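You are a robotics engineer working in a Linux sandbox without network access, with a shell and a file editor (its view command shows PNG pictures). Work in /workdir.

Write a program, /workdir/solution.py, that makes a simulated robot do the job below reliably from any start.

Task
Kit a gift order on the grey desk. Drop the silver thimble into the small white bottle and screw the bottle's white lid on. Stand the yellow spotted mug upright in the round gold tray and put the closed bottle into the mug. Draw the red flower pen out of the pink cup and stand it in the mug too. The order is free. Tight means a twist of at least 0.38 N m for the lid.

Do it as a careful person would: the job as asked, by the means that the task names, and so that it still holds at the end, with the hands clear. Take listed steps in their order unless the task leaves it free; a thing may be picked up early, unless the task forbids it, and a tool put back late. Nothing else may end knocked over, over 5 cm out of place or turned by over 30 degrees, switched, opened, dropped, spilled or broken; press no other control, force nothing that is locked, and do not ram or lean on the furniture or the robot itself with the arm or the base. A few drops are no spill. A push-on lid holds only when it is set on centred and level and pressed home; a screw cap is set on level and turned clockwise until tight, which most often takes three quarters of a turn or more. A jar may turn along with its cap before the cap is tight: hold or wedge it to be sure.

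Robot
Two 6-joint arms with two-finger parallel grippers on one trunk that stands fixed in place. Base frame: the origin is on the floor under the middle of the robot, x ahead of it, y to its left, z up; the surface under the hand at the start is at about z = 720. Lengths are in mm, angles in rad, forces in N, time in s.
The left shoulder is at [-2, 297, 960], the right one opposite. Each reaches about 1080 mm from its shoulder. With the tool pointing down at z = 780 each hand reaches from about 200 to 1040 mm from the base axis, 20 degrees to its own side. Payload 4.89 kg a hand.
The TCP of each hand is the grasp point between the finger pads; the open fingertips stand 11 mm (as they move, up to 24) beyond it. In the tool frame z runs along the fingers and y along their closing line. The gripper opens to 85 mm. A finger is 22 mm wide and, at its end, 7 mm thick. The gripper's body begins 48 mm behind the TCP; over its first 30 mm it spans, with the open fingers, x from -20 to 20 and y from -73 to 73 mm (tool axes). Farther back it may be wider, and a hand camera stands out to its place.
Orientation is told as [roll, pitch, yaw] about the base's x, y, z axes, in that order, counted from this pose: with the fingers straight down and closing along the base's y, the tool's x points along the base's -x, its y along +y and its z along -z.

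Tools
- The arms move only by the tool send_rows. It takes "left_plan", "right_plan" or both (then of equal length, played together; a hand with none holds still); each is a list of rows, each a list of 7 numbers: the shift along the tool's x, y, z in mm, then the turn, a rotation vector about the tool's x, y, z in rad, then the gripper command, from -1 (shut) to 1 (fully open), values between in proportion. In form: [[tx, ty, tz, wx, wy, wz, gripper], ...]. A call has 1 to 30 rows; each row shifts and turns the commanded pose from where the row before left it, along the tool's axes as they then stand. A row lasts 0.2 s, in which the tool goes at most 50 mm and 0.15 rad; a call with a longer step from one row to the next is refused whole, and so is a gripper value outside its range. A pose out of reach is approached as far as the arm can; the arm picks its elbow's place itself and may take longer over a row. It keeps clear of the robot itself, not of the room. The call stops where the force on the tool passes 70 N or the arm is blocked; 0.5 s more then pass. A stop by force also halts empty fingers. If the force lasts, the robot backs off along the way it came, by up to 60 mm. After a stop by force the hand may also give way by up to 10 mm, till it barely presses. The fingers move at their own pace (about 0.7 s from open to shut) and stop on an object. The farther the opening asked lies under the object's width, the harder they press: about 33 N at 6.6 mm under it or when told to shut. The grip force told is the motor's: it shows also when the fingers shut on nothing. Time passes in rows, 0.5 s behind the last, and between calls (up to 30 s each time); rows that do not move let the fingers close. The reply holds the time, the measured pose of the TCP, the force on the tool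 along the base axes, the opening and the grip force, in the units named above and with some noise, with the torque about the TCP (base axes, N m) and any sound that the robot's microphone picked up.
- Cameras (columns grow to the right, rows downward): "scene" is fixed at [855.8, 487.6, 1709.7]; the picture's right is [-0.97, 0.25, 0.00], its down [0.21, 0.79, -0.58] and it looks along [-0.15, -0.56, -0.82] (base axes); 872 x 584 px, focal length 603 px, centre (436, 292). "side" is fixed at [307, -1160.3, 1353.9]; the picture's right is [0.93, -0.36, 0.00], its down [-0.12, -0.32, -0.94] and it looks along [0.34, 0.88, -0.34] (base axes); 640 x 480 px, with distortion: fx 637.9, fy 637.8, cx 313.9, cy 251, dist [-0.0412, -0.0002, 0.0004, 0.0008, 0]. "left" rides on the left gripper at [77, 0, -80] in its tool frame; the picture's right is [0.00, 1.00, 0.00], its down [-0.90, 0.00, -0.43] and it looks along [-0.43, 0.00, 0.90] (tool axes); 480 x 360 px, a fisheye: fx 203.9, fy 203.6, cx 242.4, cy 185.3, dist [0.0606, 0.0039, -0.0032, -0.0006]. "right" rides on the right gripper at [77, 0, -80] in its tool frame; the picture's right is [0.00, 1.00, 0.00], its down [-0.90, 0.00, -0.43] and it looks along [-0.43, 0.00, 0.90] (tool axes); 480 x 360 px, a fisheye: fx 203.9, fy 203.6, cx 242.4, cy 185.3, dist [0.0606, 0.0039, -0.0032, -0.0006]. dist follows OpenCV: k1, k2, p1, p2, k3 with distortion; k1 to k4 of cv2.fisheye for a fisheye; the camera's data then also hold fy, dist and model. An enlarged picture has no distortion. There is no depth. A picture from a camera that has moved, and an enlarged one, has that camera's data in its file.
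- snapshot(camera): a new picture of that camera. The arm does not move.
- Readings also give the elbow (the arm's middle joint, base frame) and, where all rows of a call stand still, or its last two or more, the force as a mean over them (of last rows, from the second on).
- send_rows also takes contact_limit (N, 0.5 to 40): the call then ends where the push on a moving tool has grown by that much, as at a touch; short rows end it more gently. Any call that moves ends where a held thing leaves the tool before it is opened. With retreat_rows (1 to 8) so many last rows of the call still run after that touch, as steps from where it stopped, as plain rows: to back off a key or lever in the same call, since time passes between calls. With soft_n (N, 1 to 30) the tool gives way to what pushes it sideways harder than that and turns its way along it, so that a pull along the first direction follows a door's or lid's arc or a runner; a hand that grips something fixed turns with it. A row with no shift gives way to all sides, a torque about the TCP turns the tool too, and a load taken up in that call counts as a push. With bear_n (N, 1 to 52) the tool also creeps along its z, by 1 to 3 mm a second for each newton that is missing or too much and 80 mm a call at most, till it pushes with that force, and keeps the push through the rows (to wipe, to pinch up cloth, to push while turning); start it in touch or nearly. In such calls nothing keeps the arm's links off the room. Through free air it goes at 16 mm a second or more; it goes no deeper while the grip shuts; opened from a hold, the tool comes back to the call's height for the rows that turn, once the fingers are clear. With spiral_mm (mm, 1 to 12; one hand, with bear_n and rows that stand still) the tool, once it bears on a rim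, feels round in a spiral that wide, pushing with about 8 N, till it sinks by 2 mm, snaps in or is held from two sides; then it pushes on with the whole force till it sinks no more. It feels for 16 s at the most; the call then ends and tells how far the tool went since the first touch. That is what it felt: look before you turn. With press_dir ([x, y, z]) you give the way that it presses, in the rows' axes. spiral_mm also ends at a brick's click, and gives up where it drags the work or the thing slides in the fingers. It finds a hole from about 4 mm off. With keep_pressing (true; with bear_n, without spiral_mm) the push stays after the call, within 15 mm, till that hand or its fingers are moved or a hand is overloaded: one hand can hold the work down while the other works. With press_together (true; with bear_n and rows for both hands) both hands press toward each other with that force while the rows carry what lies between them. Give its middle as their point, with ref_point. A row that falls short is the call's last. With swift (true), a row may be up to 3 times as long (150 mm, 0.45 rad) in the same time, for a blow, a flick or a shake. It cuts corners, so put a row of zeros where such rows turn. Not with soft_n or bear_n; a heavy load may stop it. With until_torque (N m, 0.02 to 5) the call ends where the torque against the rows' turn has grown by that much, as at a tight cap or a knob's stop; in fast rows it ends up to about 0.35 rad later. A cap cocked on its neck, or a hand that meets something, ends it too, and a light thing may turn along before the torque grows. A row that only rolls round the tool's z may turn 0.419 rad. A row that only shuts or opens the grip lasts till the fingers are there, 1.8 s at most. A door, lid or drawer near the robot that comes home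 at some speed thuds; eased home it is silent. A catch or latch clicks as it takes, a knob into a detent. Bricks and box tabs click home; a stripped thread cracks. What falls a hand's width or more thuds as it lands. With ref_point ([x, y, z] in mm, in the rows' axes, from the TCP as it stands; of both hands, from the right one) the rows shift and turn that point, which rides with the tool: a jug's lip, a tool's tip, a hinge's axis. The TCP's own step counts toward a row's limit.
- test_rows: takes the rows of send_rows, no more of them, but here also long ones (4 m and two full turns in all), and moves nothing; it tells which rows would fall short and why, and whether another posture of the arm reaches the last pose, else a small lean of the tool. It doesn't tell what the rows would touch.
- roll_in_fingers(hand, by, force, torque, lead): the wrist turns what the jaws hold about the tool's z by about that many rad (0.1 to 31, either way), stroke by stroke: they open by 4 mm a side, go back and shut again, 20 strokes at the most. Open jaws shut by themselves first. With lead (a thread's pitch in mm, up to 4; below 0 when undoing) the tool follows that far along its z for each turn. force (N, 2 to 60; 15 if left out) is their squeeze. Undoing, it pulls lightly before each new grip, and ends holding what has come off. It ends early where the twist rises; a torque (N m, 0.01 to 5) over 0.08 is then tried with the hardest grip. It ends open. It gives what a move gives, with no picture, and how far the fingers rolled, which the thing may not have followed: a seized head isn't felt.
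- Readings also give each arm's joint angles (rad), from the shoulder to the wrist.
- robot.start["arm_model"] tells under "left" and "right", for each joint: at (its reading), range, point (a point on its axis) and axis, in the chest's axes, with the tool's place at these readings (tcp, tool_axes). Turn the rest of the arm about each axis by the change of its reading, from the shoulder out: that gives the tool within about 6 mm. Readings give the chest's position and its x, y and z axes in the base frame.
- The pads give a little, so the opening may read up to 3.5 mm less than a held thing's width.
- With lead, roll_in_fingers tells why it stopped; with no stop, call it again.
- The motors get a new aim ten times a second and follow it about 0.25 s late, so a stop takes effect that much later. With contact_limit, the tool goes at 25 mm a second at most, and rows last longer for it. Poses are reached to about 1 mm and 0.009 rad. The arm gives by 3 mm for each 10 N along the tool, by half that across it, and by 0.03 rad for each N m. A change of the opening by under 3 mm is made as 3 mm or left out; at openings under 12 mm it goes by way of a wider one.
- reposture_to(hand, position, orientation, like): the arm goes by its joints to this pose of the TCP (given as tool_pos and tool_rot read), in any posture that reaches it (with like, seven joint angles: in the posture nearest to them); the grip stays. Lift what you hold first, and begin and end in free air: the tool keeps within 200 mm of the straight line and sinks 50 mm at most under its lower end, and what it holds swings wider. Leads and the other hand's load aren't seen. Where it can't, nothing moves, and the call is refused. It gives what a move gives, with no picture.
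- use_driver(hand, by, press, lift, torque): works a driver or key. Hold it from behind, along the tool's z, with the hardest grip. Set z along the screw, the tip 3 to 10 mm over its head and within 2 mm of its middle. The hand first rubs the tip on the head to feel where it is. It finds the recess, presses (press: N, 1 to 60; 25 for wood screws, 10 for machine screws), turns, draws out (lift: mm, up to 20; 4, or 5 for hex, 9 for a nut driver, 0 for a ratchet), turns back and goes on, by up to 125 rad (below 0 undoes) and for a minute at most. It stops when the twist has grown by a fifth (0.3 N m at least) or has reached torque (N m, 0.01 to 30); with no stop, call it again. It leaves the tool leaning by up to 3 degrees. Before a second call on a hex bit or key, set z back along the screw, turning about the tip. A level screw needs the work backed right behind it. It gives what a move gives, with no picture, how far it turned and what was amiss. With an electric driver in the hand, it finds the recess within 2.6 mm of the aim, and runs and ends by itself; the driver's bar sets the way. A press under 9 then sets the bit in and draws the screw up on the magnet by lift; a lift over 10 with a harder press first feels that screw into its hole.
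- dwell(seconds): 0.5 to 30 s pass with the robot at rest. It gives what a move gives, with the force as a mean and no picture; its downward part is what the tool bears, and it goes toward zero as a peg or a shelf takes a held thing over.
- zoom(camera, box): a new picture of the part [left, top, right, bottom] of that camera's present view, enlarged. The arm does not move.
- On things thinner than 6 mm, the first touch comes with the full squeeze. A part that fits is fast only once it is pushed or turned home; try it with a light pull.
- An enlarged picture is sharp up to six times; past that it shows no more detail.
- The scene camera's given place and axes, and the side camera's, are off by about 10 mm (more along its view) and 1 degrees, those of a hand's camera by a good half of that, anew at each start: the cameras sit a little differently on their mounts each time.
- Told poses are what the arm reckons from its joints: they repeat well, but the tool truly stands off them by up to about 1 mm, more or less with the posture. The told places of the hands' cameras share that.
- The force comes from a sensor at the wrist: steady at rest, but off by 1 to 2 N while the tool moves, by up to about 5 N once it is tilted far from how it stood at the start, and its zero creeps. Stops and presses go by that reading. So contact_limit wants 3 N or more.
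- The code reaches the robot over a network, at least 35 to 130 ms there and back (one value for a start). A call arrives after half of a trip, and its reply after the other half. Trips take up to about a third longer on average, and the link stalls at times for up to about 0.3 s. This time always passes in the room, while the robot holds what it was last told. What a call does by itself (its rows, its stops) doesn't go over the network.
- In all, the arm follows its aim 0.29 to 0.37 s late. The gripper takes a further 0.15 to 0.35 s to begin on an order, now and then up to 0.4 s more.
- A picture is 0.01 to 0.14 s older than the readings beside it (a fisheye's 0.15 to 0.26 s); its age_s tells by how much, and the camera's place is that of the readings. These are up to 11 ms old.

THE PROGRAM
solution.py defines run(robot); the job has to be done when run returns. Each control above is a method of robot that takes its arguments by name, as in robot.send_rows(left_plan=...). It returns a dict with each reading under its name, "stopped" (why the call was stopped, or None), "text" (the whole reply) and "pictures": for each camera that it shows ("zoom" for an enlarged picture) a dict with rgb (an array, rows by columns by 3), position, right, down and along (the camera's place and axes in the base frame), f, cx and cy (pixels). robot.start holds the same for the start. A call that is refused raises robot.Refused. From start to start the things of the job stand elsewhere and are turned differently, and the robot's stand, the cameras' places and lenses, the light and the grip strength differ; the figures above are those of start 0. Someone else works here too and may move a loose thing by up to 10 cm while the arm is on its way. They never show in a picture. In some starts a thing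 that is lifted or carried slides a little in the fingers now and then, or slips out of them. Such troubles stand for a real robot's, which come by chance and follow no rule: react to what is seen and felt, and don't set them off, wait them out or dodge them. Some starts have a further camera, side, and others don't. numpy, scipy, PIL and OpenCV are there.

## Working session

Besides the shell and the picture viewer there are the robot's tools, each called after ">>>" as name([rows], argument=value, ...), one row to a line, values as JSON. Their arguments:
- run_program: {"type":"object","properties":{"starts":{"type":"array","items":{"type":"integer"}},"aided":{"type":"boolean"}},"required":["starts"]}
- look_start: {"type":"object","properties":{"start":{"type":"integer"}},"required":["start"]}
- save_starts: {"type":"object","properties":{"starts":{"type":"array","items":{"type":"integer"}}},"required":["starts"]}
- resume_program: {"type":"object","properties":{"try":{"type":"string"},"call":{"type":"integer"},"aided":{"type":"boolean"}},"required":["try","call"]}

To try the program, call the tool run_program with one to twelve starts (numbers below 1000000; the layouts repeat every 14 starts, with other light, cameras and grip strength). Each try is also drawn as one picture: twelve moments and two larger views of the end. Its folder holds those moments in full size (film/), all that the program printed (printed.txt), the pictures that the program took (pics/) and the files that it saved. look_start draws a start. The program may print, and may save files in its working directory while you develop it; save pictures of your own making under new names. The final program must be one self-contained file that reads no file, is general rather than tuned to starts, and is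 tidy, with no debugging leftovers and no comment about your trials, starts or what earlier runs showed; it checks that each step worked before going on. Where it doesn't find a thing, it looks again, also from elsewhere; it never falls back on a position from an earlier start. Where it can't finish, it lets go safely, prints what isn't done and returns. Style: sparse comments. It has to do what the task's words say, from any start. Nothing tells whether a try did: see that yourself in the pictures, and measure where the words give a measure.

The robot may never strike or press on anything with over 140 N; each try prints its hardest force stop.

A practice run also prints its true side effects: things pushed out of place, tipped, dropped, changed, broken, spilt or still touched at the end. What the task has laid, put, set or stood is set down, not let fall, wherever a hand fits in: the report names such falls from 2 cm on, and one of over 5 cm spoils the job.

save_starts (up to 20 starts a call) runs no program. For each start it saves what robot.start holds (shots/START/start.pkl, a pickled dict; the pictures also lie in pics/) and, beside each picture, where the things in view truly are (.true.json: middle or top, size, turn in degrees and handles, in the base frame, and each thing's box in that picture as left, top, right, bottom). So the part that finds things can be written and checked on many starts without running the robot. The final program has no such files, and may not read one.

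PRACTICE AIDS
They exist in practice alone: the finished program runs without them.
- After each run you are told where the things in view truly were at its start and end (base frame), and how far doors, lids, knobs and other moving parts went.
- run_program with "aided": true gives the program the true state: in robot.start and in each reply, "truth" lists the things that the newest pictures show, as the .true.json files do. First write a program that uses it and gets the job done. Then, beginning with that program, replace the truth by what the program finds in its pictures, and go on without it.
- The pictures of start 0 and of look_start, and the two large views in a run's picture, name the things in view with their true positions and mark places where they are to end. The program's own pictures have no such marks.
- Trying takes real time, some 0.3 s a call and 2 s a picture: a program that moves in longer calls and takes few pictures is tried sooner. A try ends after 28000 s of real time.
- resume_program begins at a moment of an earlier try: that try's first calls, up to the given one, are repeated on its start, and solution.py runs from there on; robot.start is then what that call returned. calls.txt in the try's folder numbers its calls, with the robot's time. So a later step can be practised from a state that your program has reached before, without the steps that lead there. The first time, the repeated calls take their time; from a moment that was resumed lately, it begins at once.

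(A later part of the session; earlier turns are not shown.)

View /tmp/end_a.jpg

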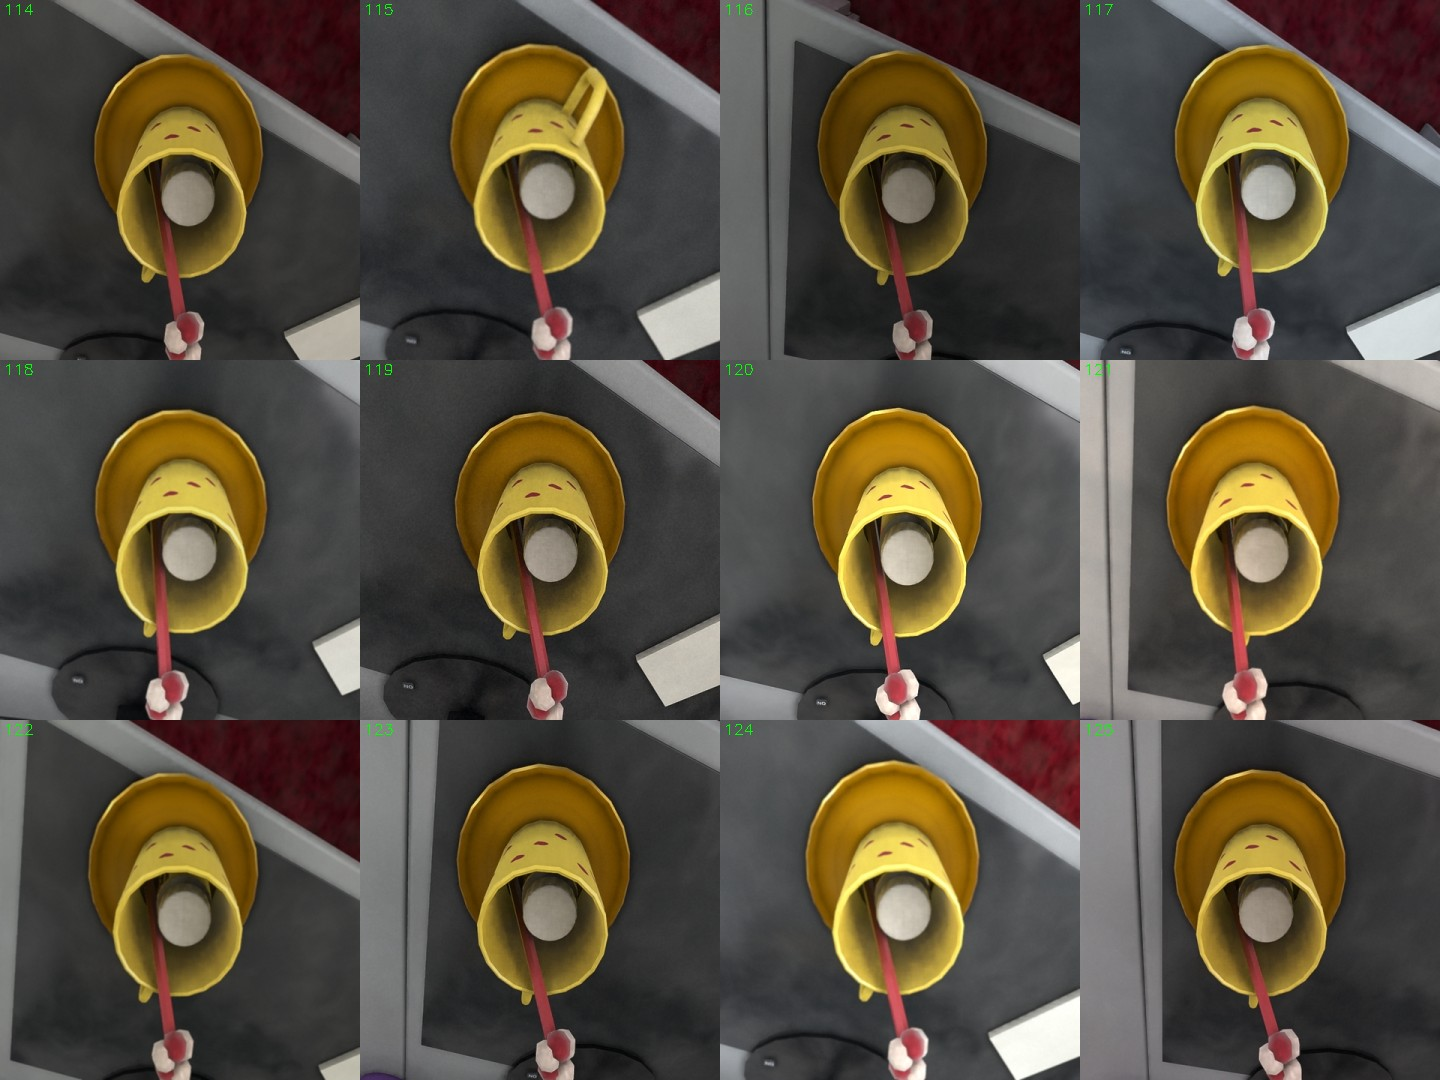

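View /tmp/end_b.jpg

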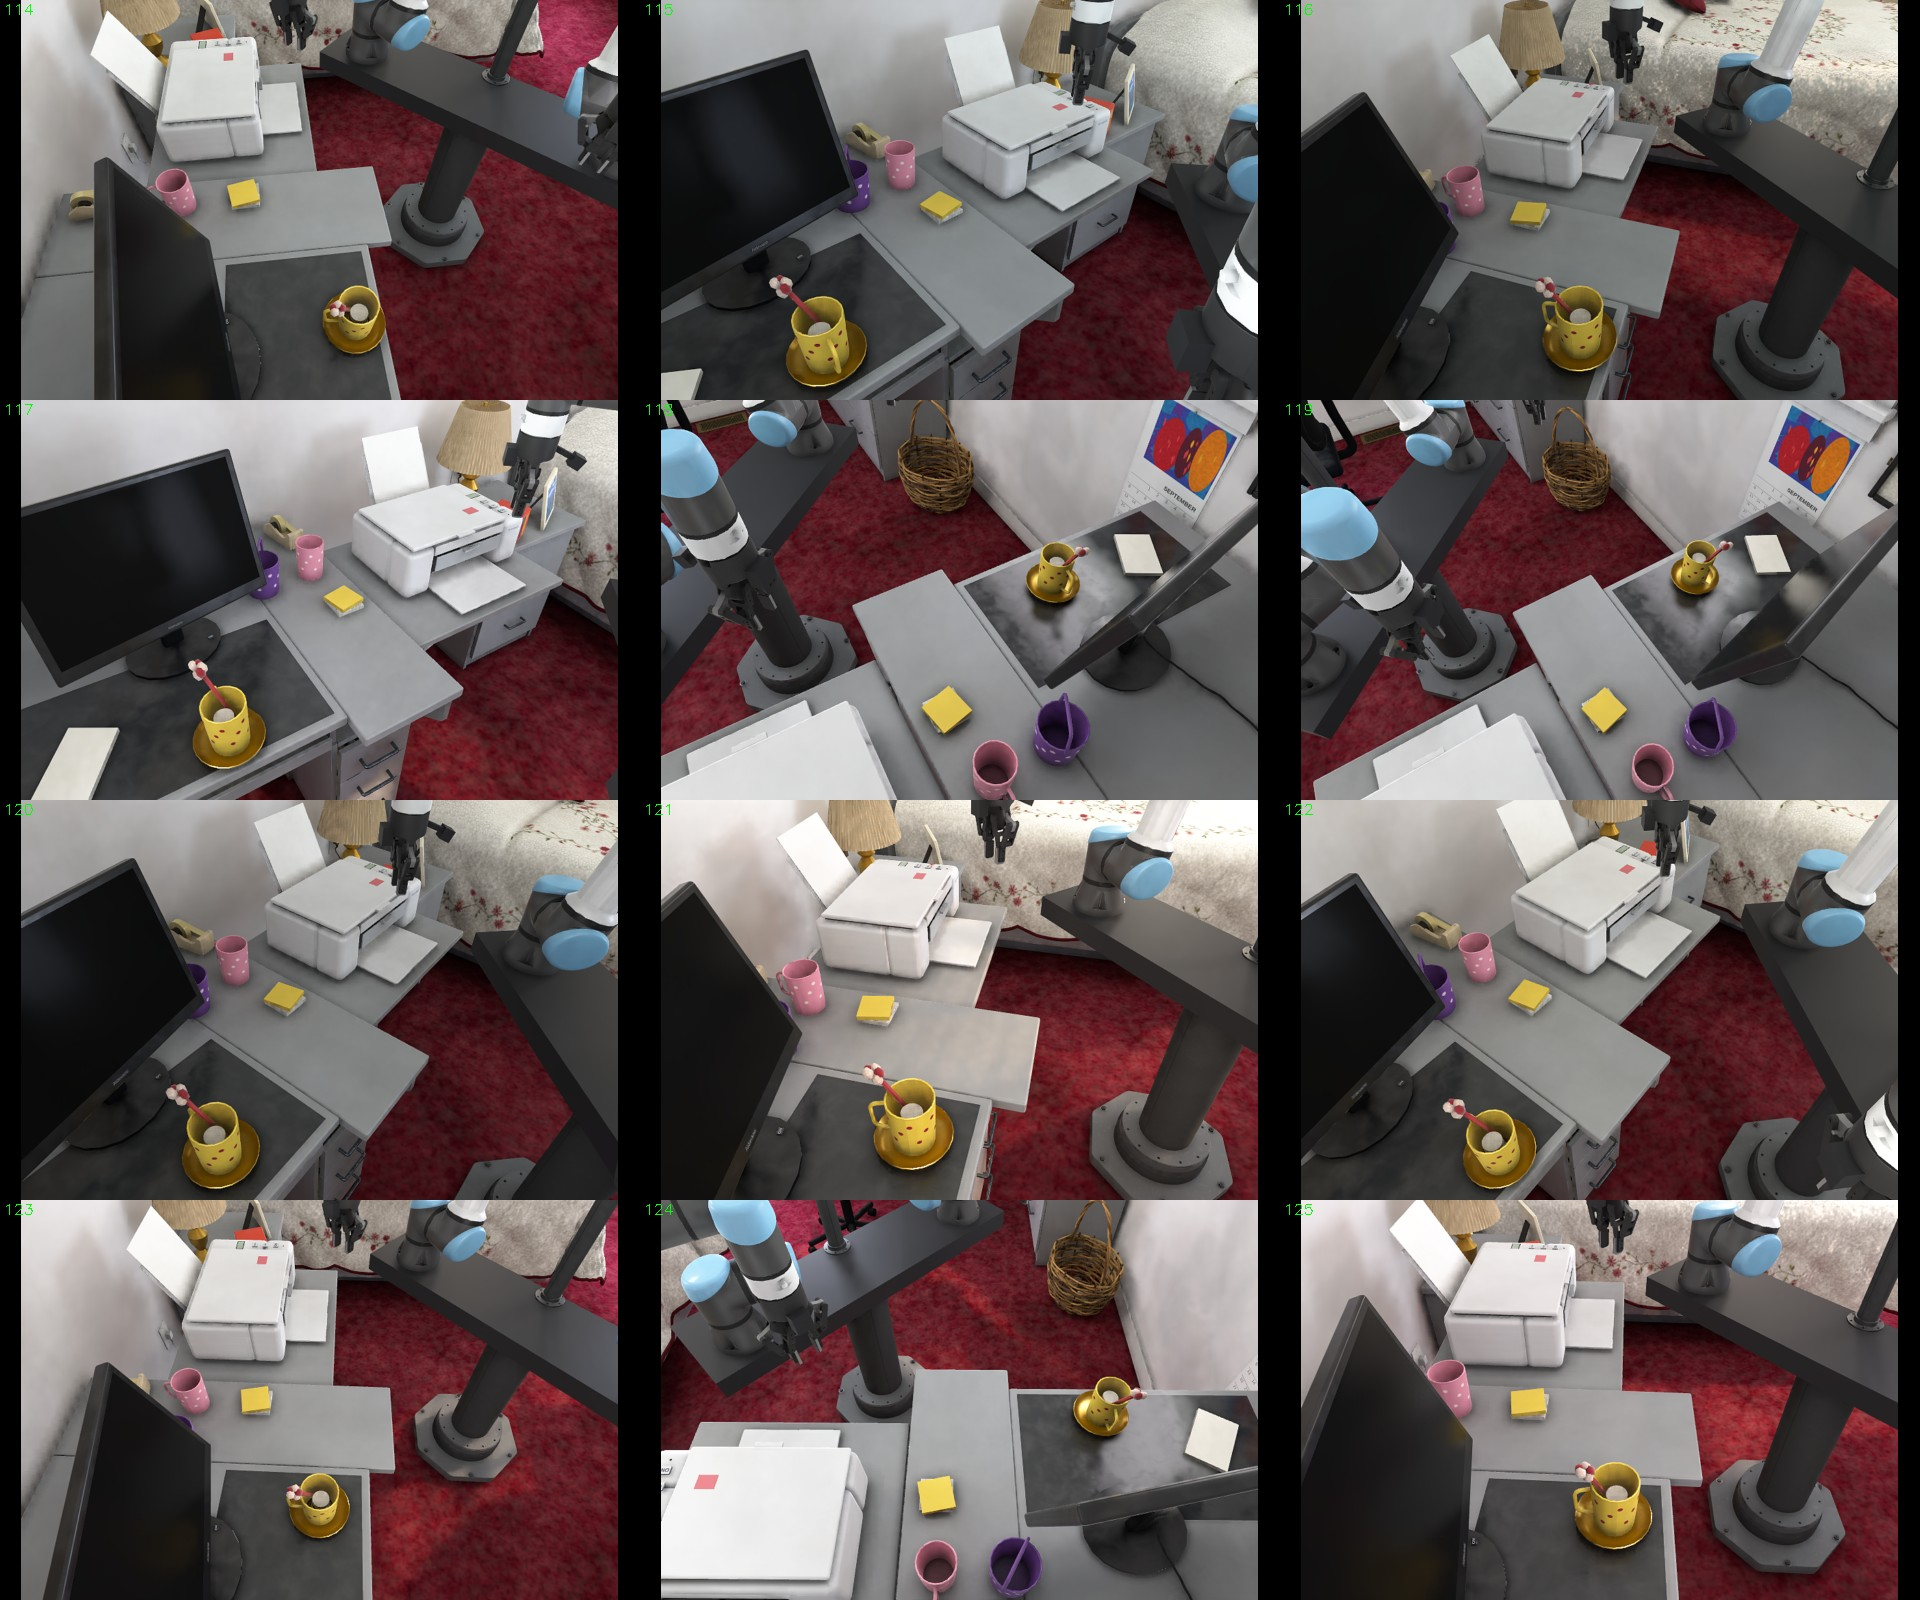

